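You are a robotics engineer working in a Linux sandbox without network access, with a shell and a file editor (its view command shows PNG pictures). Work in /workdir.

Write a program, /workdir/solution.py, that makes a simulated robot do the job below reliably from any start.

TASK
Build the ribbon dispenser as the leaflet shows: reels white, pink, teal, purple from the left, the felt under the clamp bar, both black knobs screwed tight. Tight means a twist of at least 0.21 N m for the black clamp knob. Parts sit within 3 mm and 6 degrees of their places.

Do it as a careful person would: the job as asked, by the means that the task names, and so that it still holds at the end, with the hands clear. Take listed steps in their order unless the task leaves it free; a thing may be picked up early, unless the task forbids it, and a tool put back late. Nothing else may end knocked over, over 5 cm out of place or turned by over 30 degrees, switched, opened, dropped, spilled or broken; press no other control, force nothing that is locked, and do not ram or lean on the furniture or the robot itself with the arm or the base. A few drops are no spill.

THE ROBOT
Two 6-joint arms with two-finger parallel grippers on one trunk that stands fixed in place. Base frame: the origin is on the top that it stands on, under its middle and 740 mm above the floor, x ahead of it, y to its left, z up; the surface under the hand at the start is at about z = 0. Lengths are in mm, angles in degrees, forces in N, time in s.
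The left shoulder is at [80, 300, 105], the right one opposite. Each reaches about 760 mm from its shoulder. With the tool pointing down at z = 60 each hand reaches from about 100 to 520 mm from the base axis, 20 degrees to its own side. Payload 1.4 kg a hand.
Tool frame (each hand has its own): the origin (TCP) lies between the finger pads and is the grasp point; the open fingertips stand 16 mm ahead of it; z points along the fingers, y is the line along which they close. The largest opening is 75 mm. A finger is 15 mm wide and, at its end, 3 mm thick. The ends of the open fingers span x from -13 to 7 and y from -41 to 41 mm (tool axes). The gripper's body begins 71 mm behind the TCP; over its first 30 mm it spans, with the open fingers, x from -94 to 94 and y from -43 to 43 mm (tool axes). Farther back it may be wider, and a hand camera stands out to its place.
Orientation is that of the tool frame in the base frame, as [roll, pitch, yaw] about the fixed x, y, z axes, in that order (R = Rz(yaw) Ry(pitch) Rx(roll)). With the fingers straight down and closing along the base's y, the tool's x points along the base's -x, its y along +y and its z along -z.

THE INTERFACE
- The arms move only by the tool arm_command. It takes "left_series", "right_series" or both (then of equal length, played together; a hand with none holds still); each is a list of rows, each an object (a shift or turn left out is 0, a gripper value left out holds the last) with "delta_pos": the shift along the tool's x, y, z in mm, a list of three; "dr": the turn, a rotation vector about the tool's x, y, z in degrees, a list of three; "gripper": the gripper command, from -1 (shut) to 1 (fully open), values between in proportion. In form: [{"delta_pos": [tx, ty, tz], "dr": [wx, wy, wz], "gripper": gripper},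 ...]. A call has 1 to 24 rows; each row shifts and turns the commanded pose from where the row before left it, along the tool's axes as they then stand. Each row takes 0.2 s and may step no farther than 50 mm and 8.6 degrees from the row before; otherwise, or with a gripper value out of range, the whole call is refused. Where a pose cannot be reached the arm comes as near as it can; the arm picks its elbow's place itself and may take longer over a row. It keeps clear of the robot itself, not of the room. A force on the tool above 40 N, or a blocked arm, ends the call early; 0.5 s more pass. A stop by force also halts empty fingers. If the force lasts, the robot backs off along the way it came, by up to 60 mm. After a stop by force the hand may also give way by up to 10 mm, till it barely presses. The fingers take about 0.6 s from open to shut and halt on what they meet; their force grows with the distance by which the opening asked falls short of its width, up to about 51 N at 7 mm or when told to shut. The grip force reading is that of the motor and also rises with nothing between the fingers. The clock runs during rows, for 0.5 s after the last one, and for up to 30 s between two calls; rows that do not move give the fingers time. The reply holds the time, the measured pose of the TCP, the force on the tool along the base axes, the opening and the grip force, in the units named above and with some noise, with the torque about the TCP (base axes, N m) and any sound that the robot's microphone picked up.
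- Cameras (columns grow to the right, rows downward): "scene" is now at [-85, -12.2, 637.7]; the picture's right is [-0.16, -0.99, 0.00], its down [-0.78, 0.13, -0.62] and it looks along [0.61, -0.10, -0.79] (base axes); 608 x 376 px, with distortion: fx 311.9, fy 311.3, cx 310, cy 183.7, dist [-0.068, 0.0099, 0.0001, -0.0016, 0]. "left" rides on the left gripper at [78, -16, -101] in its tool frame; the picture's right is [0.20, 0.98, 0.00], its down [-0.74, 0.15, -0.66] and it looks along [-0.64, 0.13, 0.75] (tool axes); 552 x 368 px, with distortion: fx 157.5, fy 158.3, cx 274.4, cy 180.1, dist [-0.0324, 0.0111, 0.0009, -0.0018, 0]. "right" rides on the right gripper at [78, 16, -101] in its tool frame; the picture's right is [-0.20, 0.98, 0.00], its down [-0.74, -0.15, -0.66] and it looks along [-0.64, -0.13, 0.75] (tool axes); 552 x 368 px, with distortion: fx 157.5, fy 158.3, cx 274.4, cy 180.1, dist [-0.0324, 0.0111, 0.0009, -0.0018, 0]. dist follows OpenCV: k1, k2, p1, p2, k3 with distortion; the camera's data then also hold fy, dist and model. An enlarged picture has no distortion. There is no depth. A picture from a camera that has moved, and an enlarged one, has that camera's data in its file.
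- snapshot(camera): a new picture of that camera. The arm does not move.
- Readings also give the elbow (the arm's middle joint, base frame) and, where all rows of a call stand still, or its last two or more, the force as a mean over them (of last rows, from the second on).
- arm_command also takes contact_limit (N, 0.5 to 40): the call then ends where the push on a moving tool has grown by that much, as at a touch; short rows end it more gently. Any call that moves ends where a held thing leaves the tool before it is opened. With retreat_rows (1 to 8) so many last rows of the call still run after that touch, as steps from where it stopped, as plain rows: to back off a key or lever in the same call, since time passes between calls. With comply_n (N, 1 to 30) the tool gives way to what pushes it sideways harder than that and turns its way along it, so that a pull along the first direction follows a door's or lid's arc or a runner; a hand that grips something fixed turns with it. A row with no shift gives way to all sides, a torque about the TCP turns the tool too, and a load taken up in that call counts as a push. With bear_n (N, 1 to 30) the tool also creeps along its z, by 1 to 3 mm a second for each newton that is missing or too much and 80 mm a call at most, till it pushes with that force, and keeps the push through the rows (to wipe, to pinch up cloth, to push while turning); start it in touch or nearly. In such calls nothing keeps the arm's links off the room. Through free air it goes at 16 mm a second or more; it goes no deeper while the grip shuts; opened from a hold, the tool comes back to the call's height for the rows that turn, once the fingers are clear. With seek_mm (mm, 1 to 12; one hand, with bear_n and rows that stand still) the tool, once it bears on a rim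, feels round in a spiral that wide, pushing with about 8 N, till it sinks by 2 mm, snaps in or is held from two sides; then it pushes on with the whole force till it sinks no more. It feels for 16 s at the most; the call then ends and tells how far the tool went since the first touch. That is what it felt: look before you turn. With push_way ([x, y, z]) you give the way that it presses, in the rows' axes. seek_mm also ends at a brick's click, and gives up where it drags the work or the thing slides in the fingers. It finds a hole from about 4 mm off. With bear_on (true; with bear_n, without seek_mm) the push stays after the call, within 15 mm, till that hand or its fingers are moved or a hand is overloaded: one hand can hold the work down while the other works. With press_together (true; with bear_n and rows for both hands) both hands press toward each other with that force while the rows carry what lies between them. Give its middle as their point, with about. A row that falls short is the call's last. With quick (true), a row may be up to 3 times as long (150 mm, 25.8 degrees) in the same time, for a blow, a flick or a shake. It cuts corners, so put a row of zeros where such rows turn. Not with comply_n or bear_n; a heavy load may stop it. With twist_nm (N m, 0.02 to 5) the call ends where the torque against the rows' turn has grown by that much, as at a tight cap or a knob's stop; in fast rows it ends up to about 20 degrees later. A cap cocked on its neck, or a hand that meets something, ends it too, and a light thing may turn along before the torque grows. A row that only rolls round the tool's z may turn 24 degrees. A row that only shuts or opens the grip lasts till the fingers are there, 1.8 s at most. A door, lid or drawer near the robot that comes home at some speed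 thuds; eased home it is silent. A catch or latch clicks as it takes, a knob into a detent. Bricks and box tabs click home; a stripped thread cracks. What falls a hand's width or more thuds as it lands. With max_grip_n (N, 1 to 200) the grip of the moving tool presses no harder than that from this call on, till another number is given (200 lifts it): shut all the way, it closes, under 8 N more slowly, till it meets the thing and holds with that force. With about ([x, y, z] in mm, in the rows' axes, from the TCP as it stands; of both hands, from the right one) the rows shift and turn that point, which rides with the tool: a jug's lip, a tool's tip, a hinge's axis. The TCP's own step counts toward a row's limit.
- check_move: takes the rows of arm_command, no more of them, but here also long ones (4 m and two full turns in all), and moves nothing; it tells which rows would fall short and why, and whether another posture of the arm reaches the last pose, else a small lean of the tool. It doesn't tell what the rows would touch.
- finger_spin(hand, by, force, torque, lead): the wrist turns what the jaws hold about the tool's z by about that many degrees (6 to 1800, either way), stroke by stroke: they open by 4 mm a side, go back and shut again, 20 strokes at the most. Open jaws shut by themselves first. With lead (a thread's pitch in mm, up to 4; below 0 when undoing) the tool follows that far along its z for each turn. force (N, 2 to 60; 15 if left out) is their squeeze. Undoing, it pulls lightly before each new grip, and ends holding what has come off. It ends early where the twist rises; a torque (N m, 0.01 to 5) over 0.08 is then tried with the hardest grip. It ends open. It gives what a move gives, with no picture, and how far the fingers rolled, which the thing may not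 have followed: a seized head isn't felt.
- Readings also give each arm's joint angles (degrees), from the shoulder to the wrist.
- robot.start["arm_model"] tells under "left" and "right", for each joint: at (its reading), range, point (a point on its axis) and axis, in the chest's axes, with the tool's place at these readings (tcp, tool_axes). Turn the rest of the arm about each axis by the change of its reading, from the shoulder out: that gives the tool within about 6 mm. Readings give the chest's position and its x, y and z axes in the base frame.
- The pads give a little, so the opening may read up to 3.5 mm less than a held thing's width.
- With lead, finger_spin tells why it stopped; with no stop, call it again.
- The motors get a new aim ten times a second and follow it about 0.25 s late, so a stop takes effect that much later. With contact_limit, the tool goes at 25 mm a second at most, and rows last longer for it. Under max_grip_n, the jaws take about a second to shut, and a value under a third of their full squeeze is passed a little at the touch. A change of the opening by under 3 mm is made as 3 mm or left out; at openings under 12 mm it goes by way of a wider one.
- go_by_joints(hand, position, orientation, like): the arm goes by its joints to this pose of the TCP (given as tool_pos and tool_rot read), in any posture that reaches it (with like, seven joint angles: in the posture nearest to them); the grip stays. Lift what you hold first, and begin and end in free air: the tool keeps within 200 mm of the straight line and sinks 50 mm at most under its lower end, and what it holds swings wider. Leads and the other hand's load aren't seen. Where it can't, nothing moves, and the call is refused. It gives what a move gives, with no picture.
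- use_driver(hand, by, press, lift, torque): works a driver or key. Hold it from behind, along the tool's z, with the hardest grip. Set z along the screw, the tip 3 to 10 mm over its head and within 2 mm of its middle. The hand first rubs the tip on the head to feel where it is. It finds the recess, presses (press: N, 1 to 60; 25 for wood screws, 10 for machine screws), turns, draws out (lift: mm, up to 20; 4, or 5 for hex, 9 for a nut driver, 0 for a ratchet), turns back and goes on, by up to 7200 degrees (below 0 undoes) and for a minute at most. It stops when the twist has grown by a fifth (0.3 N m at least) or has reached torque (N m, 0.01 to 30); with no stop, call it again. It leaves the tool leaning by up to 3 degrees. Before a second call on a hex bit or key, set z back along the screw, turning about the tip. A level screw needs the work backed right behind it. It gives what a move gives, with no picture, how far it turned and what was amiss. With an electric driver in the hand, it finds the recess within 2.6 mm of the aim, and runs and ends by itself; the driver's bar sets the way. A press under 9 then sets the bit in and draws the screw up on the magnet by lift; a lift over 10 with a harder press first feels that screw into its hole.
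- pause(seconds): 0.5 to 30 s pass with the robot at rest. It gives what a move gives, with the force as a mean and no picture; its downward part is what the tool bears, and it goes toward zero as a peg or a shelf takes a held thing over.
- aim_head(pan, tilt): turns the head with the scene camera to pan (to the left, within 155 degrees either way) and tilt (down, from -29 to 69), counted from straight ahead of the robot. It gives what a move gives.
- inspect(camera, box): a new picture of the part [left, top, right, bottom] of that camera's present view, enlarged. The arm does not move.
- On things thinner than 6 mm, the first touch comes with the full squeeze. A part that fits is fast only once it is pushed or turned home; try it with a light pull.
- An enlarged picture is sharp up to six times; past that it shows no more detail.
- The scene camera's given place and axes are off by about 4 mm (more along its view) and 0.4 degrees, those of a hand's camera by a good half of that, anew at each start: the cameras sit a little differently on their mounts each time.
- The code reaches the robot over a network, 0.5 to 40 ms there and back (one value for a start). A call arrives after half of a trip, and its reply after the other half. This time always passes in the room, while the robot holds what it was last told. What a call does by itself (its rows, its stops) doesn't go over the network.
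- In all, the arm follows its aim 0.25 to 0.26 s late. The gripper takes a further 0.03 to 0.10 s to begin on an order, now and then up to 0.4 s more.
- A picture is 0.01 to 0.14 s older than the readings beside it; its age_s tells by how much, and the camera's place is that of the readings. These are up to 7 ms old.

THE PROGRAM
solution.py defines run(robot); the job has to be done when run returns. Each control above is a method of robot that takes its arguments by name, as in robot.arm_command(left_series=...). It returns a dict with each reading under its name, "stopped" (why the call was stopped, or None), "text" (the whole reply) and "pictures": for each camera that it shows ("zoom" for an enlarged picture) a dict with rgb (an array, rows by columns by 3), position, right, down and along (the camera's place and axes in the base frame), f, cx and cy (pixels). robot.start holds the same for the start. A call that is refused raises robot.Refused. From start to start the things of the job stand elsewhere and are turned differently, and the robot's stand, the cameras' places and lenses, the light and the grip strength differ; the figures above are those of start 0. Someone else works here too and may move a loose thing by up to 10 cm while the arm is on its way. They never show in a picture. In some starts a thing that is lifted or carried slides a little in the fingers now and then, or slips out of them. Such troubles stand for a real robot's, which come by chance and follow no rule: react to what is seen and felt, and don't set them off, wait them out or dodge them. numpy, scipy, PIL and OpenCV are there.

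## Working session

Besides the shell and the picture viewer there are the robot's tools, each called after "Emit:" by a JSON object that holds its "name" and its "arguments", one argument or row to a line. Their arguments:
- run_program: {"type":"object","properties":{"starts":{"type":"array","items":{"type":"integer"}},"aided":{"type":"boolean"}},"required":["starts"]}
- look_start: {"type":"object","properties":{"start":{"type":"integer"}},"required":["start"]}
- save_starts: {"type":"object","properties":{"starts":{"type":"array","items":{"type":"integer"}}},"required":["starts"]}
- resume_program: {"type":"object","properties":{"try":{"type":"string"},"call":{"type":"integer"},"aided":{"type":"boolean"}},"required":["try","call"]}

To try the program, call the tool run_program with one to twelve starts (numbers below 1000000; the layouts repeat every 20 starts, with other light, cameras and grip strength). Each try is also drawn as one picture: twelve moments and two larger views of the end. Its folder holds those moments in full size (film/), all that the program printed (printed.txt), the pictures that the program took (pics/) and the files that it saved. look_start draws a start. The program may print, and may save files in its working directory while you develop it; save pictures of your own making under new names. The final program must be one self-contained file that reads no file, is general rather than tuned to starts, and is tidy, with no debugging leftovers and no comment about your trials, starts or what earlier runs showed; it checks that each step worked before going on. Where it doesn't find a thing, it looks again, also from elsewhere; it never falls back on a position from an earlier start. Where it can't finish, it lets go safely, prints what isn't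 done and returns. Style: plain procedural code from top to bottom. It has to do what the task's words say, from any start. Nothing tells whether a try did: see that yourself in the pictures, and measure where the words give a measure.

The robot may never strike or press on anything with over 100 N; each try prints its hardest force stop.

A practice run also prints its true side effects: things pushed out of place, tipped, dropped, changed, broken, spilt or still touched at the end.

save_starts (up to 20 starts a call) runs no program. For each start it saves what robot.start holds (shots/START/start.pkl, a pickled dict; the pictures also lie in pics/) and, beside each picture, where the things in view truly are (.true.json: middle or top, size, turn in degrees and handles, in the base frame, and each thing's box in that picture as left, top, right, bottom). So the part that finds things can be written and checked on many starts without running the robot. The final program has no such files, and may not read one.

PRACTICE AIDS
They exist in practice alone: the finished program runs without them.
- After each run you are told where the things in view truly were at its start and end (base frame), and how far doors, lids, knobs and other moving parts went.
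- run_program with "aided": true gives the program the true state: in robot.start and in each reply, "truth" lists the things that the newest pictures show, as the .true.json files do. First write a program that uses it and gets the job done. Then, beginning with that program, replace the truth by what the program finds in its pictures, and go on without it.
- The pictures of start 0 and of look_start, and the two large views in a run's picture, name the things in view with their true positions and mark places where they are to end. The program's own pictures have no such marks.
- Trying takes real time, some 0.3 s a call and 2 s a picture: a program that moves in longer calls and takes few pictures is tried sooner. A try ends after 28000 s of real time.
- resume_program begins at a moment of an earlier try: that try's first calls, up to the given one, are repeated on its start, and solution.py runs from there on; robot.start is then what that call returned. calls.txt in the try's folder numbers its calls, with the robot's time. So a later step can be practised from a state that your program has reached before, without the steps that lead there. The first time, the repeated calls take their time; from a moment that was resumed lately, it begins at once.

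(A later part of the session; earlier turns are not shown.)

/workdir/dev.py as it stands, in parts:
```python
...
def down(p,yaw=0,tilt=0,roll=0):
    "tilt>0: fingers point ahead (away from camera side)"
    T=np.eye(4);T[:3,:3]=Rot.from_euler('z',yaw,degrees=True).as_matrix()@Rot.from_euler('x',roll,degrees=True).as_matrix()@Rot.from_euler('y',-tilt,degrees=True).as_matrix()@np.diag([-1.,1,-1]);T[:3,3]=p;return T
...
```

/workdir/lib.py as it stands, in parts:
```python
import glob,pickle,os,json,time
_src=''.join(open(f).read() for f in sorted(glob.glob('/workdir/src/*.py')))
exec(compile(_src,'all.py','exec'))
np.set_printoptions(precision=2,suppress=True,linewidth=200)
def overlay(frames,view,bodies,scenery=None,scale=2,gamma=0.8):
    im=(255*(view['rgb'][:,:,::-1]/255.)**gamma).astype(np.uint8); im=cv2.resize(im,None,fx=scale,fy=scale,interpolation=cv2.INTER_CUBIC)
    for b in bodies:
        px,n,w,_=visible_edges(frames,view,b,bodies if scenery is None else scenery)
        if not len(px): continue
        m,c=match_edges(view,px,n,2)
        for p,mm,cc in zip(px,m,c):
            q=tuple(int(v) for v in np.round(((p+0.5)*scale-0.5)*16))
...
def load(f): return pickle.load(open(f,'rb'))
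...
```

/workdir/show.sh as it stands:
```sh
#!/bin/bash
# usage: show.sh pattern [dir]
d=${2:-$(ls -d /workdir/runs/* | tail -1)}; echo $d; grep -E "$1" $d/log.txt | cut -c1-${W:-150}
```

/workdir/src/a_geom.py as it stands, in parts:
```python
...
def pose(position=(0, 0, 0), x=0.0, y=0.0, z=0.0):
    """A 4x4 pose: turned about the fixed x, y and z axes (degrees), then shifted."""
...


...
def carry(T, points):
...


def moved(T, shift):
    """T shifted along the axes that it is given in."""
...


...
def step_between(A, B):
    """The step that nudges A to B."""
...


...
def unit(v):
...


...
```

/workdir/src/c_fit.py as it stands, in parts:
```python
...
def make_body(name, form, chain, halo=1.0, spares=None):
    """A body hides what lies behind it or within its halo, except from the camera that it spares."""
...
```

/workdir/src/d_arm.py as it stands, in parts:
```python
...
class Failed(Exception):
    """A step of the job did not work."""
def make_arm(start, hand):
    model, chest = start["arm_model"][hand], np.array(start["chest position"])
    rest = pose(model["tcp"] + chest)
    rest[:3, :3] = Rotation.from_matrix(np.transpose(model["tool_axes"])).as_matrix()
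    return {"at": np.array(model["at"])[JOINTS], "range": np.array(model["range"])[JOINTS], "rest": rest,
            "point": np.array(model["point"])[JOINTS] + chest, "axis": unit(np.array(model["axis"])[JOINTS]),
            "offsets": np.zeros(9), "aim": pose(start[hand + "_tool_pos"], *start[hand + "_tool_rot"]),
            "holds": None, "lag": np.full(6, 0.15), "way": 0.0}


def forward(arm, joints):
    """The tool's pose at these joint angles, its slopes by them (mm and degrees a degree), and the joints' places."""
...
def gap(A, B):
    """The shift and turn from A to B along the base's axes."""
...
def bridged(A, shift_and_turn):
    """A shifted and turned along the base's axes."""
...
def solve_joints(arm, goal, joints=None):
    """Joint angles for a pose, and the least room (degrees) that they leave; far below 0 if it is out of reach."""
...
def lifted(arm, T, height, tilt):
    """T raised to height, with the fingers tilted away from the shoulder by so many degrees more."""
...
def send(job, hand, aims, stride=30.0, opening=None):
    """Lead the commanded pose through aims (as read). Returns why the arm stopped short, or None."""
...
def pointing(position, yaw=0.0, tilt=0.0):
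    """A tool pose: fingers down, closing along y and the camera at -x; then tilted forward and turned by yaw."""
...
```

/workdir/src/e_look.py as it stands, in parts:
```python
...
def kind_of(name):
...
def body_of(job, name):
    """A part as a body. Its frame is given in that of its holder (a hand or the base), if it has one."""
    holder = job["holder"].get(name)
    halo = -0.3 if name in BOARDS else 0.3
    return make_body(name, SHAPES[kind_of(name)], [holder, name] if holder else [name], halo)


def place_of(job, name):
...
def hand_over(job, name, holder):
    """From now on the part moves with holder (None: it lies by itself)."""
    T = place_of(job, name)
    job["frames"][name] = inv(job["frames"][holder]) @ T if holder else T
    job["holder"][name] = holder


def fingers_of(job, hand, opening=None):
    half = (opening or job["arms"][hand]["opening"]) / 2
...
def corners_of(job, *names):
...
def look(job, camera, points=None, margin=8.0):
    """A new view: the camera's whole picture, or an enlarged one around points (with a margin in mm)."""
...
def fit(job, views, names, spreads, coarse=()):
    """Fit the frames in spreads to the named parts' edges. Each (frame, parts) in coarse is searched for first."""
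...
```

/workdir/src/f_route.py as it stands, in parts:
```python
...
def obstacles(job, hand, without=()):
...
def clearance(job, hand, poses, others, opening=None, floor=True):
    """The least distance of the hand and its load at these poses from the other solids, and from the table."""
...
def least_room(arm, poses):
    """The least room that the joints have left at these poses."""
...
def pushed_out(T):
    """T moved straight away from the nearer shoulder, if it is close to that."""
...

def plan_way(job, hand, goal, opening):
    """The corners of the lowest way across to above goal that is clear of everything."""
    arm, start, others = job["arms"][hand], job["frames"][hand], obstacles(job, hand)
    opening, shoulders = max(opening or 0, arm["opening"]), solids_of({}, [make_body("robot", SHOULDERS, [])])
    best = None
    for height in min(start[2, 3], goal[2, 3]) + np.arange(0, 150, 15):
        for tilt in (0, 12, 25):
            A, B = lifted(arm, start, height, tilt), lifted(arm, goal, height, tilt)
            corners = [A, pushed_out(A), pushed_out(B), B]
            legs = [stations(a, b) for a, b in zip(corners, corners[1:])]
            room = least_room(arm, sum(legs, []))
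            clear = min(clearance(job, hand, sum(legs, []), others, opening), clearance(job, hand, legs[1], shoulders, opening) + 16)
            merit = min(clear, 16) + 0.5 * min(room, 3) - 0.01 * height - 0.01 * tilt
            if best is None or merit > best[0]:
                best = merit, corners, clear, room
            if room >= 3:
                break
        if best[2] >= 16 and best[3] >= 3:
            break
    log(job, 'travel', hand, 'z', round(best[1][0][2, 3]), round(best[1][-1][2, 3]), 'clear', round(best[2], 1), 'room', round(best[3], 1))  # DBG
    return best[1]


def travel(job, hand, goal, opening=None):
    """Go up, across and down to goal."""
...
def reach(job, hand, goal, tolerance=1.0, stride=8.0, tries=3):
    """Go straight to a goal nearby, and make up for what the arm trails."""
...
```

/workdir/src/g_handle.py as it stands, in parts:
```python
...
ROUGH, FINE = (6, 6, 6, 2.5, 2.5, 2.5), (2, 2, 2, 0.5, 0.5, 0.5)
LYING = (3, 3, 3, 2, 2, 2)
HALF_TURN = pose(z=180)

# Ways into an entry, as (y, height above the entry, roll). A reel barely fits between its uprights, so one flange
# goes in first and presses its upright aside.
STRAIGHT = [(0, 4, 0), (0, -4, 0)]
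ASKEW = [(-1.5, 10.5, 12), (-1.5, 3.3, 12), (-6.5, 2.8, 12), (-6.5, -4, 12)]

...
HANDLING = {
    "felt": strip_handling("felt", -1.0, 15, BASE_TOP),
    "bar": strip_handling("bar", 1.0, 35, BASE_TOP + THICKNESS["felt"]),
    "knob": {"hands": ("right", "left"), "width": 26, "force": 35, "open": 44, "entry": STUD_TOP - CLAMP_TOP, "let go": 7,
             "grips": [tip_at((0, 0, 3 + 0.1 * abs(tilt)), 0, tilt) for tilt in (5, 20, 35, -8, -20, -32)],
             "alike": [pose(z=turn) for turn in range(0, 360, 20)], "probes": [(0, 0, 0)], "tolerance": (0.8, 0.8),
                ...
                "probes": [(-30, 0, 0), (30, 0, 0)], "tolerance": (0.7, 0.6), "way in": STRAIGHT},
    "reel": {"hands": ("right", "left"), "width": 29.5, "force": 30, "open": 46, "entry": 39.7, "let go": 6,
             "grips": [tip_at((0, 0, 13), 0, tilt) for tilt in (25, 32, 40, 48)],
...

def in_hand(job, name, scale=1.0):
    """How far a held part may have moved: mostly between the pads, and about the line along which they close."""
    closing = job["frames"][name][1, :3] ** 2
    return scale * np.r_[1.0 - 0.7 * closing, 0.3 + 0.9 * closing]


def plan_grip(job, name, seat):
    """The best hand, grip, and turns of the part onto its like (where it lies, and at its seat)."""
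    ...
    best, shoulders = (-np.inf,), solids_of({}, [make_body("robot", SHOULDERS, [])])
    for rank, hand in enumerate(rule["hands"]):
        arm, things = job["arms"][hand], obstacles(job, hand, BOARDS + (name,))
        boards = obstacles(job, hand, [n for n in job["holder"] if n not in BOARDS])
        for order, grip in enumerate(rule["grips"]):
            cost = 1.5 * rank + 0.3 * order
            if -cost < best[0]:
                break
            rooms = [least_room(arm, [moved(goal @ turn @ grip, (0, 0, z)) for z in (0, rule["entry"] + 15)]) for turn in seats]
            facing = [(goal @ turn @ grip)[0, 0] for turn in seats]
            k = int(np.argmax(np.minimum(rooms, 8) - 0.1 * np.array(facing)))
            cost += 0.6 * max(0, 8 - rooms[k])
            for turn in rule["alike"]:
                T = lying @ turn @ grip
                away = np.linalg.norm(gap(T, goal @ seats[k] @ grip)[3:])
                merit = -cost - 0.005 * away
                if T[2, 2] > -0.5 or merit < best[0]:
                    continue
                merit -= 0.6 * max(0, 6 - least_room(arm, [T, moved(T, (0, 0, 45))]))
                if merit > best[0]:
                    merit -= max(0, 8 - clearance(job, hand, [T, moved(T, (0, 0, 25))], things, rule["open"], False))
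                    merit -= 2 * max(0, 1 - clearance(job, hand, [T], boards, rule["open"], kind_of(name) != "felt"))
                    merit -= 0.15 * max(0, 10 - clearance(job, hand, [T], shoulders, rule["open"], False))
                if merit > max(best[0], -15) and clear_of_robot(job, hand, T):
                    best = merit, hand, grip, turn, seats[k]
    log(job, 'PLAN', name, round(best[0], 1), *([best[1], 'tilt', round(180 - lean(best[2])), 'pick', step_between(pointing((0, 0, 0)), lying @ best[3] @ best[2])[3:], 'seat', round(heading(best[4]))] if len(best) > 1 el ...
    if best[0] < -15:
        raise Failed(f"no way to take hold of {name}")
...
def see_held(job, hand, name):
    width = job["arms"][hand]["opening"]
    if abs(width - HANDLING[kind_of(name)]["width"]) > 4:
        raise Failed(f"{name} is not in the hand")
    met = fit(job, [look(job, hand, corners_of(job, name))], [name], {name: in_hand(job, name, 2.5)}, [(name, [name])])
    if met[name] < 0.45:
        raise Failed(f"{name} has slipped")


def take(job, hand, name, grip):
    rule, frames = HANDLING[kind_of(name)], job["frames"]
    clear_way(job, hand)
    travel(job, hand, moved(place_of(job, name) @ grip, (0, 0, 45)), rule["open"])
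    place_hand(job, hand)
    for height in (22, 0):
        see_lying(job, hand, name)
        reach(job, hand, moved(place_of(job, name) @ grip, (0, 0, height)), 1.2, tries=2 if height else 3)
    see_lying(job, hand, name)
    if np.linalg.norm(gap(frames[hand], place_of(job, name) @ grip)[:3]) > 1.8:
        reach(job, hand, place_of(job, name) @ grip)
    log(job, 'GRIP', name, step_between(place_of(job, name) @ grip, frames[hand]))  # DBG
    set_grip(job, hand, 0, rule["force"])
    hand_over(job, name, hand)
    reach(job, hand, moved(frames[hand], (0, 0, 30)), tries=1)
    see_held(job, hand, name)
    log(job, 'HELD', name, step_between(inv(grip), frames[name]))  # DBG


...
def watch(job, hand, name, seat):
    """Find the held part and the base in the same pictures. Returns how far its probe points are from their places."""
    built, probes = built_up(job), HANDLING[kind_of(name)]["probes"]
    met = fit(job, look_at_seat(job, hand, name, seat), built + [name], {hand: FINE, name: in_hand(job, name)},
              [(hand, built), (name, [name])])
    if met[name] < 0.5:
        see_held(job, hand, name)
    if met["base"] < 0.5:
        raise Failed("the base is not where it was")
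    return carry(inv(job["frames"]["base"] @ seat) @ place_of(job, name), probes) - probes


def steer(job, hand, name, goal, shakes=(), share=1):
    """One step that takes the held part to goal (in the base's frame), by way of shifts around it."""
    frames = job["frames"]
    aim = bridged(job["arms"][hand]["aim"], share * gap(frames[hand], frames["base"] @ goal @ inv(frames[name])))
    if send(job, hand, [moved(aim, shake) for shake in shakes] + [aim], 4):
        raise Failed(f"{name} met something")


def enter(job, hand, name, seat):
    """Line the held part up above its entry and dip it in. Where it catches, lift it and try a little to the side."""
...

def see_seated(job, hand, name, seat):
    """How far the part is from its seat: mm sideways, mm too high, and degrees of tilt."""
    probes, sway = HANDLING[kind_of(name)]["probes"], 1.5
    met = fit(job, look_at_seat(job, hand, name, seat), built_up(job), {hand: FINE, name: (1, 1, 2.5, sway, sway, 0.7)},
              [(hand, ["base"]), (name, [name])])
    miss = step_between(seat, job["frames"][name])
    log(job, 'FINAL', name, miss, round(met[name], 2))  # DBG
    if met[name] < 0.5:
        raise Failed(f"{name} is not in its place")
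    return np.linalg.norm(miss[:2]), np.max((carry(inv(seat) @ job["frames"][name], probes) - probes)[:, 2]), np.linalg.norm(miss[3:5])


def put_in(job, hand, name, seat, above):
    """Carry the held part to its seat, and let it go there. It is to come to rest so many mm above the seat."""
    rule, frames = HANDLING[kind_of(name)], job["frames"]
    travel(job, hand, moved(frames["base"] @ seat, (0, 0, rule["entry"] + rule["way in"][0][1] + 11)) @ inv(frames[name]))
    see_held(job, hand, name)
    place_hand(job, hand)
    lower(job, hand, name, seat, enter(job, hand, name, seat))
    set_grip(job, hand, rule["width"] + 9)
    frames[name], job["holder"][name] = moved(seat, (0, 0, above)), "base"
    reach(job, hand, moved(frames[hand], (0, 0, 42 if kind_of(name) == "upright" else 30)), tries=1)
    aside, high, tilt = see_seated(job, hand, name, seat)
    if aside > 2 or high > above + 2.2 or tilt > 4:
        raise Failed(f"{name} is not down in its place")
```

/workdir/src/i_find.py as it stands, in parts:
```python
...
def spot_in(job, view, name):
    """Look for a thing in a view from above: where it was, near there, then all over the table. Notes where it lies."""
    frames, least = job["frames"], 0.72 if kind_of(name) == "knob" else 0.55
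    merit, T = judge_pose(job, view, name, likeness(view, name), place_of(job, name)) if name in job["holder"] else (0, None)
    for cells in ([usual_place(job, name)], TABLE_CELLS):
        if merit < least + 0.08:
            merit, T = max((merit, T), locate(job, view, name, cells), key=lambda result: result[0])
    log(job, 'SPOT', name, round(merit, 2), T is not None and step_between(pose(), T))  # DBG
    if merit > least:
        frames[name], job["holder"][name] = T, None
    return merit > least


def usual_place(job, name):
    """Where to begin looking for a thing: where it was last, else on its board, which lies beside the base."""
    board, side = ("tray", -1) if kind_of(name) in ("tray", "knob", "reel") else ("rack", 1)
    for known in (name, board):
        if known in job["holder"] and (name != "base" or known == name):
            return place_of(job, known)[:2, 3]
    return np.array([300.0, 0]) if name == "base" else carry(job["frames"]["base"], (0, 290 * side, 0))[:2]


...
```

```bash
cd /workdir; W=150 ./show.sh "MISS|MISHAP|FAILED|PLAN|FINAL" runs/025_start33 | head -50; echo; W=150 ./show.sh "MISS|MISHAP|FAILED|PLAN|FINAL" runs/025_start21 | tail -40
```

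```text
runs/025_start33
  11.7 PLAN felt -0.0 left tilt 5 pick [ 3.7  -4.08 84.36] seat 0
  48.7 MISS [ 2.25 -2.3   2.12  0.69  0.03  0.43] 3.4 hover 0
  50.8 MISS [-0.28  0.84 -6.21  1.03  0.23  0.25] 1.0 hover 0
  52.3 MISS [-0.64  0.86 -1.4   0.25 -0.09  0.04] 1.0 hover 0
  53.8 MISS [-0.01 -0.38  2.65 -0.16 -0.19 -0.17] 2.9 dip 0
  55.0 MISS [-0.   -0.48  0.84 -0.24 -0.17 -0.18] 1.3 dip 0
  56.5 MISS [-0.14 -0.27 17.48 -0.33 -0.22 -0.08] 0.0 lower 0
  57.9 MISS [-0.24  0.07 12.16  0.06 -0.07  0.02] 1.6 lower 0
  59.4 MISS [ 0.06 -0.46  9.41 -1.08 -0.08  0.05] 3.3 lower 0
  60.7 MISS [-0.08 -0.58  6.64 -2.56  0.42  0.15] 6.3 lower 0
  62.0 MISS [ 0.02 -0.63  6.49 -2.45  0.51  0.21] 6.2 lower 0
  66.1 MISS [-0.14 -0.62  6.72 -2.67  0.54  0.1 ] 8.8 lower 1
  70.0 MISS [-0.32 -0.53  6.92 -2.71  0.27  0.12] 6.2 lower 2
  73.8 MISS [ 0.13 -0.36  8.01 -2.61  0.35 -0.12] 6.2 lower 3
  77.7 MISS [ 0.48 -0.1   9.14 -2.31  0.39 -0.08] 7.1 lower 4
  81.5 MISS [ 0.21 -0.76 11.56 -2.24  0.28 -0.02] 7.1 lower 5
  85.4 MISS [-0.41  0.01 14.86 -2.04  0.5   0.05] 8.4 lower 6
  89.5 MISS [ 0.4  -0.69 20.45 -2.2   0.55 -0.33] 9.3 lower 7
  93.5 MISS [-0.41  0.22 26.91 -2.4   0.45  0.01] 11.6 lower 8
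  97.6 MISS [-1.14  0.23 30.92 -1.71  0.98 -0.06] 12.5 lower 9
 101.6 MISS [ 1.15 -2.67 37.98 -2.01  0.79 -0.01] 10.0 lower 10
 105.9 MISS [-0.97  0.59 47.92 -2.38  0.63 -0.04] 13.1 lower 11
 110.1 MISS [-0.77 -0.17 56.46 -1.88  0.9  -0.09] 15.9 lower 12
 114.2 MISS [ 1.42 -1.81 66.71 -2.09  0.79 -0.03] 14.5 lower 13
 118.4 MISS [-2.97 -0.99 79.16 -2.35  0.65 -0.1 ] 16.3 lower 14
 122.6 MISS [-0.09 -1.18 94.66 -4.74 -0.76 -0.21] 18.5 lower 15
 127.1 MISS [ -0.79  -1.73 111.75  -7.05  -2.28  -0.32] 21.5 lower 16
 131.7 MISS [  1.69  -0.83 130.81  -9.27  -3.69  -0.03] 23.1 lower 17
 136.6 MISS [ -0.59  -5.8  155.86 -11.99  -5.49  -0.17] 25.1 lower 18
 141.8 MISS [  1.65  -2.03 193.32 -17.4   -8.71  -0.46] 31.0 lower 19
 141.8 MISHAP felt does not go down
 141.8 FAILED felt does not go down

 505.7 MISS [-0.21 -0.67  3.26 -0.25  0.01  0.08] 3.3 dip 1
 506.7 MISS [-0.1  -0.59  3.36 -0.11 -0.16  0.08] 3.4 dip 1
 508.4 MISS [-0.34 -0.17  7.62 -0.11 -0.06  0.04] 0.5 hover 0
 509.6 MISS [-0.54  0.18 -4.84  0.51  0.21  0.05] 0.8 hover 0
 510.8 MISS [-0.7   0.35 -0.98  0.21  0.17  0.06] 1.0 hover 0
 511.8 MISS [-0.27 -0.46 -0.69 -0.12  0.02  0.05] 0.8 hover 0
 513.1 MISS [-0.11 -0.88  3.4  -0.34 -0.04  0.04] 3.4 dip 2
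 514.1 MISS [ 0.23 -1.14  3.45 -0.57 -0.28 -0.47] 3.6 dip 2
 515.8 MISS [-0.31 -1.75  6.3  -0.35 -0.18 -0.29] 3.2 hover 0
 517.0 MISS [-0.82 -0.2  -3.41  0.21 -0.18  0.18] 1.2 hover 0
 518.2 MISS [ 0.73 -2.12  0.92 -0.49 -0.57  0.28] 3.8 hover 0
 519.2 MISS [ 0.27  0.96 -1.02  0.06 -0.74  0.21] 1.8 hover 0
 520.4 MISS [ 0.1  -0.03  2.26 -0.3  -0.3  -0.12] 0.1 hover 0
 521.9 MISS [ 0.73 -0.48  1.3  -0.34 -0.09 -0.26] 1.3 dip 3
 523.2 MISS [ 1.67 -0.23  8.84 -0.6  -0.42  0.  ] 0.0 lower 0
 527.0 MISS [ 2.91 -0.46  8.5  -0.62 -1.19  0.31] 6.5 lower 1
 530.9 MISS [ 3.5  -0.43  8.47 -0.55 -1.66  0.42] 5.7 lower 2
 534.6 MISS [ 3.69 -0.44  8.45 -0.52 -1.9   0.11] 6.0 lower 3
 538.7 MISS [ 3.15 -0.4   8.18 -0.57 -2.47  0.36] 6.0 lower 4
 542.3 MISS [ 3.04 -0.47  8.25 -0.49 -2.68  0.18] 5.7 lower 5
 546.0 MISS [ 3.24 -0.36  8.28 -0.37 -2.84 -0.27] 6.1 lower 6
 549.7 MISS [ 3.29 -0.39  8.23 -0.52 -2.95 -0.13] 6.0 lower 7
 553.4 MISS [ 3.39 -0.39  8.28 -0.63 -3.11 -0.17] 5.9 lower 8
 557.0 MISS [ 3.39 -0.39  8.27 -0.41 -3.07 -0.16] 6.1 lower 9
 560.6 MISS [ 3.52 -0.41  8.21 -0.43 -3.34  0.04] 6.0 lower 10
 564.3 MISS [ 3.65 -0.4   8.26 -0.49 -3.38 -0.1 ] 5.9 lower 11
 567.9 MISS [ 3.78 -0.33  8.27 -0.29 -3.36 -0.2 ] 6.0 lower 12
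 571.6 MISS [ 3.8  -0.48  8.22 -0.61 -3.51  0.15] 6.0 lower 13
 575.2 MISS [ 3.91 -0.44  8.27 -0.48 -3.44  0.2 ] 6.0 lower 14
 578.9 MISS [ 3.98 -0.46  8.29 -0.34 -3.48  0.15] 6.0 lower 15
 582.5 MISS [ 4.07 -0.38  8.18 -0.59 -3.7  -0.08] 6.0 lower 16
 586.2 MISS [ 4.2  -0.36  8.16 -0.59 -3.8  -0.17] 5.9 lower 17
 589.9 MISS [ 4.4  -0.38  8.14 -0.28 -3.8  -0.24] 6.0 lower 18
 593.6 MISS [ 4.62 -0.41  7.96 -0.47 -4.07  0.1 ] 6.0 lower 19
 597.3 MISS [ 4.74 -0.42  8.03 -0.47 -4.22  0.04] 5.8 lower 20
 601.0 MISS [ 4.93 -0.41  8.05 -0.26 -4.26 -0.04] 6.1 lower 21
 604.6 MISS [ 5.1  -0.46  7.94 -0.44 -4.42  0.13] 6.0 lower 22
 608.3 MISS [ 5.3  -0.48  7.89 -0.42 -4.65  0.09] 5.9 lower 23
 608.3 MISHAP upright 2 does not go down
 608.3 FAILED upright 2 does not go down
```

```bash
cd /workdir; cat tk.py; cat sl.py; grep -h "SPOT base" runs/02[35]*/log.txt | cut -c1-90; cp -r src src_025
```

```text
from lib import *
import lib
lib.log=lambda job,*a: print('   ',*a)
job=load('runs/023_start0/cp_bar.pkl'); job['reply']={'t':0}
F=job['frames']; F0=dict(F)
class R:
    def check_move(s,**k): return {'text':'every row is in reach'}
job['robot']=R()
for s,base,tray,k in [(2,(264,-60),(275,-345),(129,-247)),(10,(314,-160),(332,-446),(149,-349)),(1,(314,-60),(332,-338),(172,-248)),(12,(314,-10),(325,-295),(182,-233)),(17,(314,40),(325,-245),(190,-217))]:
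    print(s,k)
    F.update(F0); db=np.array([*base,0])-F0['base'][:3,3]; dt=np.array([*tray,0])-F0['tray'][:3,3]
    F['base']=moved(F0['base'],db)
    for n in ('tray','knob 2',*REEL_ORDER): F[n]=moved(F0[n],dt)
    F['knob 1']=pose((*k,0))
    try: plan_grip(job,'knob 1',STEPS[2][1])
    except Failed as e: print(e)
import sys,re,glob
import numpy as np
for d in sorted(sum([glob.glob('runs/'+a+'*') for a in sys.argv[1:]],[])):
    name=None; held=False; out=[]
    for l in open(d+'/log.txt'):
        w=l.split()
        if len(w)<2: continue
        if w[1]=='PLAN': name=l.split('PLAN ')[1]; name=' '.join(name.split()[:2]) if name.startswith(('upr','knob')) else name.split()[0]; held=False
        if w[1]=='GRIP': held=True
        if w[1]=='FINAL': held=False
        if w[1]=='fit' and name:
            m=re.search(r' (?:'+name+r'|slip): \[([^\]]*)\]',l)
            if m:
                v=np.array(m.group(1).split(),float)
                if np.linalg.norm(v[:3])>(2.5 if held else 8) or np.linalg.norm(v[3:5] if 'knob' in name else v[3:])>(2.5 if held else 6): out.append(f"   {w[0]} {name} {'held' if held else 'lying'} {np.round(v,1)}")
    print(d); print('\n'.join(out[:8]))
  11.3 SPOT base 0.96 [312.64 -56.21  -1.01  -0.01   0.02   0.26]
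  11.1 SPOT base 0.97 [315.51 -56.3    2.13  -0.     0.01  -0.09]
  11.2 SPOT base 0.94 [314.68 -10.25   5.6   -0.04  -0.15   0.6 ]
  11.3 SPOT base 0.95 [320.07 -62.24   2.93  -0.02  -0.11  -0.06]
  11.6 SPOT base 0.97 [ 261.14 -118.7     6.19   -0.08   -0.03   -0.48]
  11.6 SPOT base 0.96 [316.06 -59.38  -1.82   0.02  -0.02   0.17]
  12.0 SPOT base 0.96 [318.29 -64.89  -4.52  -0.02   0.05   0.26]
  12.0 SPOT base 0.94 [268.11 -58.22   1.75   0.03  -0.02  -0.14]
  12.3 SPOT base 0.69 [ 257.35 -120.17    2.04   -0.04    0.     -0.  ]
  12.0 SPOT base 0.96 [315.35 -60.91   1.65  -0.01  -0.07   0.4 ]
  11.6 SPOT base 0.96 [ 315.12 -108.97    7.92   -0.01   -0.17   -0.02]
  11.1 SPOT base 0.67 [ 306.23 -118.92   -1.77    0.02    0.1     0.41]
  12.0 SPOT base 0.95 [309.68 -13.22   1.09   0.01  -0.01  -0.07]
  11.7 SPOT base 0.95 [307.1  -55.05   1.54   0.01  -0.     0.47]
  12.0 SPOT base 0.96 [311.14 -57.49  -6.28   0.07   0.05  -0.12]
 337.1 SPOT base 0.91 [311.45 -57.53  -0.54   0.05  -0.    -0.1 ]
 364.9 SPOT base 0.91 [311.48 -57.54  -0.07   0.05   0.    -0.11]
 392.2 SPOT base 0.92 [311.48 -57.54  -0.01   0.05   0.    -0.11]
 419.9 SPOT base 0.92 [311.49 -57.54  -0.01   0.05   0.    -0.1 ]
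  12.1 SPOT base 0.95 [319.76  44.62   3.32   0.08  -0.12   0.13]
```

```bash
cd /workdir; python3 - <<'EOF'
import re
def sub(path, old, new, n=1):
    s=open(path).read()
    assert s.count(old)>=1, (path, old)
    assert n!=1 or s.count(old)==1, (path, old, s.count(old))
    open(path,'w').write(s.replace(old,new))

# slip frame
sub('src/e_look.py','''    """A part as a body. Its frame is given in that of its holder (a hand or the base), if it has one."""
    holder = job["holder"].get(name)
    halo = -0.3 if name in BOARDS else 0.3
    return make_body(name, SHAPES[kind_of(name)], [holder, name] if holder else [name], halo)
''','''    """A part as a body. It lies by itself, sits on the base, or is in a hand, where it may have slipped."""
    holder = job["holder"].get(name)
    chain = [holder, "slip", name] if holder in SIDE else [holder, name] if holder else [name]
    return make_body(name, SHAPES[kind_of(name)], chain, -0.3 if name in BOARDS else 0.3)
''')
sub('src/e_look.py','''    job["holder"][name] = holder


def fingers_of''','''    job["holder"][name], job["frames"]["slip"] = holder, np.eye(4)


def tool_for(job, name, T):
    """The pose of the tool that brings the held part to T."""
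    return T @ inv(job["frames"]["slip"] @ job["frames"][name])


def fingers_of''')
sub('src/d_arm.py','''"aim": pose(start[hand + "_tool_pos"], *start[hand + "_tool_rot"]),
            "holds": None, "lag": np.full(6, 0.15), "way": 0.0}''','''"aim": pose(start[hand + "_tool_pos"], *start[hand + "_tool_rot"])}''')
# plan_way mid corner
sub('src/f_route.py','''def plan_way(job''','''def halfway(arm, A, B):
    """The pose midway between A and B, turned as it is when the joints have gone half their way."""
    M = forward(arm, (solve_joints(arm, A)[0] + solve_joints(arm, B)[0]) / 2)[0]
    M[:3, 3] = (A[:3, 3] + B[:3, 3]) / 2
    return M


def plan_way(job''')
sub('src/f_route.py','''            corners = [A, pushed_out(A), pushed_out(B), B]
''','''            corners = [A, pushed_out(A), halfway(arm, pushed_out(A), pushed_out(B)), pushed_out(B), B]
''')
sub('src/f_route.py','''            clear = min(clearance(job, hand, sum(legs, []), others, opening), clearance(job, hand, legs[1], shoulders, opening) + 16)
''','''            clear = min(clearance(job, hand, sum(legs, []), others, opening),
                        clearance(job, hand, legs[1] + legs[2], shoulders, opening) + 16)
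''')
s=open('src/g_handle.py').read()
a=s.index('def steer('); b=s.index('def see_seated(')
s=s[:a]+'''def steer(job, hand, name, goal, lead=None, detour=(), share=1):
    """Take the held part toward goal (in the base's frame), by way of steps around it.

    The command leads the arm by lead, or by as much as it does now."""
    arm, frames = job["arms"][hand], job["frames"]
    miss = gap(frames[hand], tool_for(job, name, frames["base"] @ goal))
    aim = bridged(arm["read"], share * miss + (gap(arm["read"], arm["aim"]) if lead is None else lead))
    if send(job, hand, [bridged(aim, step) for step in detour] + [aim], 4):
        raise Failed(f"{name} met something")


def line_up(job, hand, name, hover):
    """Bring the held part to hover. It arrives by the same stroke each time, so that the joints' friction repeats."""
    across = unit(np.cross(UP, job["frames"][hand][:3, 3] - job["arms"][hand]["point"][0]))
    stroke = [np.r_[10 * UP + 4 * across, 1.5, 1.5, 2], np.r_[10 * UP, 0, 0, 0]]
    watch(job, hand, name, hover)
    for _ in range(6):
        steer(job, hand, name, hover, detour=stroke)
        miss = watch(job, hand, name, hover)
        aside = np.max(np.abs(miss[:, :2]) / HANDLING[kind_of(name)]["tolerance"])
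        log(job, 'MISS', step_between(job["frames"]["base"] @ hover, place_of(job, name)), round(aside, 1), 'hover', 0)  # DBG
        if aside < 1 and np.abs(miss[:, 2]).max() < 2.5:
            break


def dip(job, hand, name, way):
    """Lead the part along a way into its entry. Returns whether it went in."""
    for goal in way[:-1]:
        reach(job, hand, tool_for(job, name, job["frames"]["base"] @ goal), 1.2, 4)
    steer(job, hand, name, way[-1])
    miss = watch(job, hand, name, way[-1])
    log(job, 'MISS', step_between(job["frames"]["base"] @ way[-1], place_of(job, name)), round(miss[:, 2].max(), 1), 'dip', 0)  # DBG
    return miss[:, 2].max() < 3 and np.abs(miss[:, :2]).max() < 4


def lower(job, hand, name, seat, lead):
    """Lower the part that has entered; where it catches, shake it under a light push. Returns whether it is down."""
    rule, stuck = HANDLING[kind_of(name)], 0
    height = step_between(job["frames"]["base"] @ seat, place_of(job, name))[2]
    for step in range(12):
        goal = moved(seat, (0, 0, max(height - (6 if stuck else 9), rule["let go"] - 5)))
        star = [np.r_[carry(pose(z=160 * k + 50 * step), (7, 0, 0)), 0, 0, 0] for k in range(5) if stuck]
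        steer(job, hand, name, goal, lead, star, np.array((1, 1, 1, 0.4, 0.4, 1)) if stuck else 1)
        miss = watch(job, hand, name, seat)[:, 2]
        log(job, 'MISS', step_between(job["frames"]["base"] @ seat, place_of(job, name)), round(miss.max(), 1), 'lower', stuck)  # DBG
        if miss.max() < rule["let go"] + 0.3 * stuck:
            return True
        stuck, height = stuck + 1 if height - miss.mean() < 1.5 else 0, miss.mean()
        if stuck > 3:
            break
    return False


def insert(job, hand, name, seat):
    """Feed the held part into its seat. Where it catches, lift it and try again a little to the side."""
    arm, rule = job["arms"][hand], HANDLING[kind_of(name)]
    for attempt in range(8):
        dither = carry(pose(z=137 * attempt), (0.4 * ((attempt + 2) // 4), 0, rule["entry"]))
        hover, *way = [seat @ pose(dither + (0, y, z), x=roll) for y, z, roll in rule["way in"]]
        line_up(job, hand, name, hover)
        above, lead = arm["aim"], gap(arm["read"], arm["aim"])
        if dip(job, hand, name, way) and lower(job, hand, name, seat, lead):
            return
        if send(job, hand, [lifted(arm, arm["aim"], above[2, 3] + 8, 0), above], 4):
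            break
    raise Failed(f"{name} does not go in")


'''+s[b:]
open('src/g_handle.py','w').write(s)
sub('src/g_handle.py','''STRAIGHT = [(0, 4, 0), (0, -4, 0)]
ASKEW = [(-1.5, 10.5, 12), (-1.5, 3.3, 12), (-6.5, 2.8, 12), (-6.5, -4, 12)]''','''STRAIGHT = [(0, 4.5, 0), (0, -5, 0)]
ASKEW = [(-1.5, 10.5, 12), (-1.5, 3.3, 12), (-6.5, 2.8, 12), (-6.5, -6, 12)]''')
sub('src/g_handle.py','''LYING = (3, 3, 3, 2, 2, 2)
''','''LYING = (3, 3, 3, 2, 2, 2)
SLIP = np.array([1, 0.3, 1, 0.4, 2.5, 0.4])    # a held part moves mostly between the pads, and turns about their normal
''')
sub('src/g_handle.py','''def in_hand(job, name, scale=1.0):
    """How far a held part may have moved: mostly between the pads, and about the line along which they close."""
    closing = job["frames"][name][1, :3] ** 2
    return scale * np.r_[1.0 - 0.7 * closing, 0.3 + 0.9 * closing]


''','''def cramped(arm, poses, wanted):
    """The cost of poses at which the joints have less room than wanted."""
    room = least_room(arm, poses)
    return 0.6 * max(0, wanted - room) + 3 * max(0, 2 - room)


''')
sub('src/g_handle.py','''            rooms = [least_room(arm, [moved(goal @ turn @ grip, (0, 0, z)) for z in (0, rule["entry"] + 15)]) for turn in seats]
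            facing = [(goal @ turn @ grip)[0, 0] for turn in seats]
            k = int(np.argmax(np.minimum(rooms, 8) - 0.1 * np.array(facing)))
            cost += 0.6 * max(0, 8 - rooms[k])
''','''            costs = [cramped(arm, [moved(goal @ turn @ grip, (0, 0, z)) for z in (0, rule["entry"] + 15)], 8) for turn in seats]
            k = int(np.argmin([c + 0.06 * (goal @ turn @ grip)[0, 0] for c, turn in zip(costs, seats)]))
            cost += costs[k]
''')
sub('src/g_handle.py','''                merit -= 0.6 * max(0, 6 - least_room(arm, [T, moved(T, (0, 0, 45))]))
''','''                merit -= cramped(arm, [T, moved(T, (0, 0, 45))], 6)
''')
sub('src/g_handle.py','''for tilt in (5, 20, 35, -8, -20, -32)]''','''for tilt in (5, 20, 35, -8, -20, -32, 48)]''')
sub('src/g_handle.py','''"entry": 39.7, "let go": 6,''','''"entry": 39.7, "let go": 9,''')
sub('src/g_handle.py','''    met = fit(job, [look(job, hand, corners_of(job, name))], [name], {name: in_hand(job, name, 2.5)}, [(name, [name])])
    if met[name] < 0.45:
        raise Failed(f"{name} has slipped")
''','''    views, before = [look(job, hand, corners_of(job, name), 12)], job["frames"]["slip"]
    for scale in (2.5, 6):
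        if fit(job, views, [name], {"slip": scale * SLIP}, [("slip", [name])])[name] > 0.45:
            return
        job["frames"]["slip"] = before
    raise Failed(f"{name} has slipped")
''')
sub('src/g_handle.py','''step_between(inv(grip), frames[name]))  # DBG''','''step_between(inv(grip), frames["slip"] @ frames[name]))  # DBG''')
sub('src/g_handle.py','''{hand: FINE, name: in_hand(job, name)},
              [(hand, built), (name, [name])])''','''{hand: FINE, "slip": SLIP},
              [(hand, built), ("slip", [name])])''')
sub('src/g_handle.py','''    if met["base"] < 0.5:
        raise''','''    if max(met[n] for n in built if kind_of(n) in ("base", "upright")) < 0.5:
        raise''')
sub('src/g_handle.py','''    travel(job, hand, moved(frames["base"] @ seat, (0, 0, rule["entry"] + rule["way in"][0][1] + 11)) @ inv(frames[name]))
''','''    travel(job, hand, tool_for(job, name, moved(frames["base"] @ seat, (0, 0, rule["entry"] + rule["way in"][0][1] + 11))))
''')
sub('src/g_handle.py','''    lower(job, hand, name, seat, enter(job, hand, name, seat))
''','''    insert(job, hand, name, seat)
''')
# base search
sub('src/i_find.py','''    frames, least = job["frames"], 0.72 if kind_of(name) == "knob" else 0.55
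''','''    frames, least = job["frames"], 0.72 if kind_of(name) in ("knob", "base") else 0.55
''')
sub('src/i_find.py','''        if merit < least + 0.08:
''','''        if merit < least + 0.1:
''')
sub('src/i_find.py','''np.array([300.0, 0]) if name == "base"''','''np.array([300.0, -60]) if name == "base"''')
EOF
cat > tk.py <<'EOF'
from lib import *
import lib
lib.log=lambda job,*a: print('   ',*a)
class R:
    def check_move(s,**k): return {'text':'every row is in reach'}
for run,cp,name,step in [('025_start29','cp_knob2.pkl','knob 1',3),('025_start29','cp_knob1.pkl','knob 2',3),('025_start35','cp_knob2.pkl','knob 1',3),('025_start35','cp_knob1.pkl','knob 2',3)]:
    f=f'runs/{run}/{cp}'
    if not os.path.exists(f): continue
    job=load(f); job['reply']={'t':0}; job['robot']=R(); job['frames']['slip']=np.eye(4)
    print(run,name,step_between(pose(),place_of(job,name)))
    for st in (2,3):
        t=time.time()
        try:
            hand,grip,turn,seat_turn=plan_grip(job,name,STEPS[st][1])
            T=place_of(job,name)@turn@grip
            print('room',least_room(job['arms'][hand],[T,moved(T,(0,0,45))]), least_room(job['arms'][hand],[job['frames']['base']@STEPS[st][1]@seat_turn@grip]))
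            plan_way(job,hand,moved(T,(0,0,45)),44)
        except Failed as e: print(e)
        print(time.time()-t)
EOF
export OMP_NUM_THREADS=1 OPENBLAS_NUM_THREADS=1; python3 tk.py
```

```text
025_start29 knob 2 [ 433.93 -271.8     3.    -12.24   27.12   39.36]
    PLAN knob 2 -7.9 right tilt 32 pick [  0.52  10.34 121.66] seat -40
room 1.0183659774552325 23.190368602457184
    travel right z 99 99 clear 23.4 room 2.4
4.33564567565918
    PLAN knob 2 -7.8 right tilt 32 pick [  0.52  10.34 121.66] seat -60
room 1.0183659774552325 19.800346396253403
    travel right z 99 99 clear 23.4 room 2.4
4.130856990814209
025_start35 knob 2 [ 426.16 -245.09   11.36    1.87   31.33   -0.21]
    PLAN knob 2 -2.0 right tilt 48 pick [ -1.61 -16.67   0.94] seat 0
room 37.07551065386497 42.011653231165155
    travel right z 150 93 clear 24.1 room 11.4
1.3812739849090576
    PLAN knob 2 -2.0 right tilt 48 pick [ -1.61 -16.67   0.94] seat -20
room 37.07551065386497 13.884158541514608
    travel right z 150 93 clear 24.1 room 11.4
1.3289215564727783
```

```bash
cd /workdir; cat > tk2.py <<'EOF'
from lib import *
import lib
lib.log=lambda job,*a: print('   ',*a)
job=load('runs/025_start29/cp_knob1.pkl'); job['reply']={'t':0}; job['frames']['slip']=np.eye(4)
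name='knob 2'; rule=HANDLING['knob']; lying=place_of(job,name); hand='right'; arm=job['arms'][hand]
print(lying[:3,2], step_between(pose(),place_of(job,'tray')))
things=obstacles(job, hand, BOARDS + (name,)); boards=obstacles(job, hand, [n for n in job["holder"] if n not in BOARDS])
for g in (2,6):
  for turn in rule['alike']:
    T=lying@turn@rule['grips'][g]
    if T[2,2]>-0.5: continue
    print(g,step_between(pointing((0,0,0)),T)[3:],round(least_room(arm,[T,moved(T,(0,0,45))]),1), round(clearance(job, hand, [T, moved(T, (0, 0, 25))], things, rule["open"], False),1), round(clearance(job, hand, [T], boards, rule["open"], True),1))
EOF
export OMP_NUM_THREADS=1 OPENBLAS_NUM_THREADS=1; python3 tk2.py; grep -E "SPOT knob|guess knob" runs/025_start29/log.txt runs/025_start35/log.txt| cut -c1-130 | head -40
```

```text
[0.35 0.34 0.87] [ 329.72 -392.59   -0.01    0.08   -0.06   -0.76]
2 [ -0.16  -6.38 -40.84] 24.4 30.0 -32.0
2 [-10.39  -2.29 -57.71] 13.3 30.0 -34.4
2 [-20.98   2.08 -74.31] -1.8 30.0 -30.8
2 [-31.96   6.76 -90.6 ] -20.4 30.0 -21.6
2 [ -43.35   11.76 -106.55] -100.0 30.0 -30.6
2 [ -55.22   17.15 -122.08] -100.0 30.0 -50.0
2 [ -67.64   22.98 -137.11] -100.0 30.0 -86.5
2 [ -80.71   29.34 -151.52] -100.0 30.0 -108.3
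2 [ 53.97 -25.31  65.52] -24.8 30.0 -36.8
2 [ 45.87 -22.85  47.19] -2.8 30.0 -34.6
2 [ 37.37 -20.1   29.12] 15.7 30.0 -30.4
2 [ 28.5  -17.07  11.28] 27.6 30.0 -19.7
2 [ 19.28 -13.77  -6.33] 32.4 30.0 -11.0
2 [  9.73 -10.21 -23.7 ] 31.0 30.0 -23.9
6 [ -4.8  -18.82 -40.73] 38.9 30.0 -14.1
6 [-16.91 -14.13 -56.32] 23.2 22.2 -23.9
6 [-29.29  -8.89 -71.54] 2.3 24.5 -25.8
6 [-41.98  -3.05 -86.35] -23.7 30.0 -29.5
6 [ -54.99    3.44 -100.68] -100.0 30.0 -38.8
6 [ -68.34   10.66 -114.46] -100.0 30.0 -60.9
6 [ 40.78 -32.34  24.92] 30.3 30.0 -23.4
6 [ 29.82 -29.75   8.04] 42.0 21.1 -4.0
6 [ 18.57 -26.63  -8.53] 37.8 14.7 -2.1
6 [  7.02 -22.99 -24.79] 39.6 30.0 -2.4
runs/025_start29/log.txt:  11.6    guess knob 1 0.98 1.0 0.98 [ 290.52 -301.86    8.29    0.      0.     -0.  ]
runs/025_start29/log.txt:  11.6    guess knob 1 0.91 0.99 0.88 [ 433.93 -271.8     3.    -12.24   27.12   39.36]
runs/025_start29/log.txt:  11.6    guess knob 1 0.9 0.98 0.87 [ 434.3  -272.3     3.01  -12.75   28.61   58.23]
runs/025_start29/log.txt:  11.6    guess knob 1 0.61 0.95 0.59 [ 435.85 -272.7     2.97  -18.27   24.46   78.1 ]
runs/025_start29/log.txt:  11.6    guess knob 1 0.66 0.9 0.64 [ 292.99 -304.04   11.26  -33.92   12.26  136.55]
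runs/025_start29/log.txt:  11.6    guess knob 1 0.62 1.0 0.56 [ 279.77 -298.23   21.79    0.17   90.     -0.17]
runs/025_start29/log.txt:  11.6    guess knob 1 0.73 1.0 0.66 [ 291.06 -302.37   21.79 -104.21   37.74  104.22]
runs/025_start29/log.txt:  11.6    guess knob 1 0.64 1.0 0.54 [ 286.6  -298.31   21.78  -45.43   81.45   45.42]
runs/025_start29/log.txt:  11.6    guess knob 1 0.59 1.0 0.53 [ 292.06 -300.5    21.79 -116.1    21.    116.11]
runs/025_start29/log.txt:  11.6 SPOT knob 1 0.98 [ 290.52 -301.86    8.29    0.      0.     -0.  ]
runs/025_start29/log.txt:  11.6    guess knob 2 0.48 0.9 0.48 [ 435.8  -271.07   -0.04   -0.     -0.     -0.  ]
runs/025_start29/log.txt:  11.6    guess knob 2 0.91 0.99 0.88 [ 433.93 -271.8     3.    -12.24   27.12   39.36]
runs/025_start29/log.txt:  11.6    guess knob 2 0.9 0.98 0.87 [ 434.3  -272.3     3.01  -12.75   28.61   58.23]
runs/025_start29/log.txt:  11.6    guess knob 2 0.61 0.95 0.59 [ 435.85 -272.7     2.97  -18.27   24.46   78.1 ]
runs/025_start29/log.txt:  11.6    guess knob 2 0.52 0.93 0.51 [ 437.6  -272.68    3.    -23.56   20.68   97.78]
runs/025_start29/log.txt:  11.6    guess knob 2 0.82 0.91 0.73 [ 425.04 -267.89   13.44   -0.89   90.      0.89]
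runs/025_start29/log.txt:  11.6    guess knob 2 0.72 0.88 0.65 [ 426.1  -269.71   13.45  -15.52   89.03   15.52]
runs/025_start29/log.txt:  11.6    guess knob 2 0.38 0.86 0.34 [ 426.4  -275.02   13.46  -31.71   85.89   31.71]
runs/025_start29/log.txt:  11.6    guess knob 2 0.39 0.94 0.35 [ 434.69 -273.97   13.44  -90.58   52.53   90.58]
runs/025_start29/log.txt:  11.6 SPOT knob 2 0.88 [ 433.93 -271.8     3.    -12.24   27.12   39.36]
runs/025_start35/log.txt:  12.0    guess knob 1 0.97 1.0 0.97 [ 263.87 -243.7     8.37    0.      0.      0.  ]
runs/025_start35/log.txt:  12.0    guess knob 1 0.72 0.94 0.7 [ 266.93 -244.2    11.37  -37.95    7.01  155.84]
runs/025_start35/log.txt:  12.0    guess knob 1 0.65 0.96 0.63 [ 263.37 -247.67   11.37  -23.41   19.35   98.  ]
runs/025_start35/log.txt:  12.0    guess knob 1 0.65 0.96 0.63 [ 267.25 -241.     11.37   36.81    6.68 -156.1 ]
runs/025_start35/log.txt:  12.0    guess knob 1 0.86 1.0 0.83 [ 426.16 -245.09   11.36    1.87   31.33   -0.21]
runs/025_start35/log.txt:  12.0    guess knob 1 0.57 1.0 0.51 [ 253.51 -240.89   21.88    0.19   90.     -0.19]
runs/025_start35/log.txt:  12.0    guess knob 1 0.56 1.0 0.5 [ 254.27 -242.84   21.89  -15.24   89.06   15.24]
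runs/025_start35/log.txt:  12.0    guess knob 1 0.33 1.0 0.29 [ 260.16 -241.06   21.87  -46.68   80.94   46.68]
runs/025_start35/log.txt:  12.0    guess knob 1 0.65 1.0 0.58 [ 264.36 -244.46   21.87 -104.29   37.64  104.29]
runs/025_start35/log.txt:  12.0 SPOT knob 1 0.97 [ 263.87 -243.7     8.37    0.      0.      0.  ]
runs/025_start35/log.txt:  12.0    guess knob 2 0.63 0.83 0.63 [ 433.34 -247.21   -0.03   -0.     -0.      0.  ]
runs/025_start35/log.txt:  12.0    guess knob 2 0.86 1.0 0.83 [ 426.16 -245.09   11.36    1.87   31.33   -0.21]
runs/025_start35/log.txt:  12.0    guess knob 2 0.83 0.96 0.8 [ 433.31 -247.76    2.97    2.04   29.7   -19.21]
runs/025_start35/log.txt:  12.0    guess knob 2 0.7 1.0 0.68 [ 426.58 -246.06   11.35   -1.18   29.8    19.11]
runs/025_start35/log.txt:  12.0    guess knob 2 0.51 0.94 0.49 [ 435.55 -251.8     3.     -8.33   26.41   39.11]
runs/025_start35/log.txt:  12.0    guess knob 2 0.38 1.0 0.32 [ 422.61 -242.41   21.86  -46.85   80.88   46.85]
runs/025_start35/log.txt:  12.0    guess knob 2 0.66 0.85 0.59 [ 427.95 -245.33   13.47  -61.39   73.99   61.38]
runs/025_start35/log.txt:  12.0    guess knob 2 0.49 0.83 0.44 [ 424.44 -246.71   13.49    0.04   90.     -0.04]
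runs/025_start35/log.txt:  12.0    guess knob 2 0.57 0.85 0.52 [ 440.36 -249.48   13.48 -116.69   20.07  116.68]
runs/025_start35/log.txt:  12.0 SPOT knob 2 0.83 [ 426.16 -245.09   11.36    1.87   31.33   -0.21]
```

```bash
cd /workdir; ls shots | tr '\n' ' '; python3 - <<'EOF'
import json,glob,numpy as np
for s in range(20):
    fs=glob.glob(f'shots/{s}/pics/*scene*.true.json')
    if not fs: continue
    T=json.load(open(fs[0]))
    T=T if isinstance(T,list) else T.get('things',T)
    b=[t for t in T if t['name']=='dispenser base'][0]['centre']
    out=[]
    for t in T:
        n=t['name']
        if any(w in n for w in ('upright','reel','felt','bar','knob','dispenser base')): continue
        out.append(f"{n[:14]}{np.round(np.array(t['centre'])-[b[0],b[1],0]).astype(int).tolist()}{np.round(t.get('size',[0])).astype(int).tolist()}y{t.get('yaw',0):.0f}")
    print(s,np.round(b[:2]),' '.join(out).replace(', ',','))
EOF
```

```text
0 1 10 11 12 13 14 15 16 17 18 19 2 3 4 5 6 7 8 9 Traceback (most recent call last):
  File "<stdin>", line 7, in <module>
IndexError: list index out of range
```

```bash
cd /workdir; python3 - <<'EOF'
import json,glob,numpy as np
for s in range(20):
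    T={}
    for f in glob.glob(f'shots/{s}/pics/*.true.json'):
        L=json.load(open(f)); L=L if isinstance(L,list) else L.get('things',L)
        for t in L: T[t['name']]=t
    b=T['dispenser base']['centre'] if 'dispenser base' in T else [0,0]
    out=[]
    for n,t in T.items():
        if any(w in n for w in ('upright','reel','felt','bar','knob','dispenser base','leaflet')): continue
        if 'centre' not in t: continue
        out.append(f"{n[:12]}{np.round(np.array(t['centre'][:2])-[b[0],b[1]]).astype(int).tolist()}{np.round(t.get('size',[0])).astype(int).tolist()}")
    print(s,np.round(b[:2]),' '.join(out).replace(', ',','))
EOF
```

```text
0 [0 0] small pink l[602,277][0]
1 [0 0] small pink l[602,277][0]
2 [0 0] small pink l[552,277][0] green shorts[546,-388][0]
3 [0 0] purple sock[553,377][0] small pink l[552,177][0]
4 [0 0] small pink l[552,227][0] purple sock[546,357][0]
5 [0 0] small pink l[602,277][0]
6 [0 0] small pink l[602,277][0]
7 [0 0] small pink l[602,277][0]
8 [0 0] small pink l[602,277][0]
9 [0 0] small pink l[602,227][0]
10 [0 0] purple sock[596,307][0]
11 [0 0] small pink l[602,277][0]
12 [0 0] small pink l[602,327][0]
13 [0 0] small pink l[602,277][0]
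14 [0 0] small pink l[602,327][0]
15 [0 0] small pink l[602,277][0]
16 [0 0] small pink l[602,277][0]
17 [0 0] green shorts[596,-288][0]
18 [0 0] small pink l[602,277][0]
19 [0 0] small pink l[602,277][0]
```

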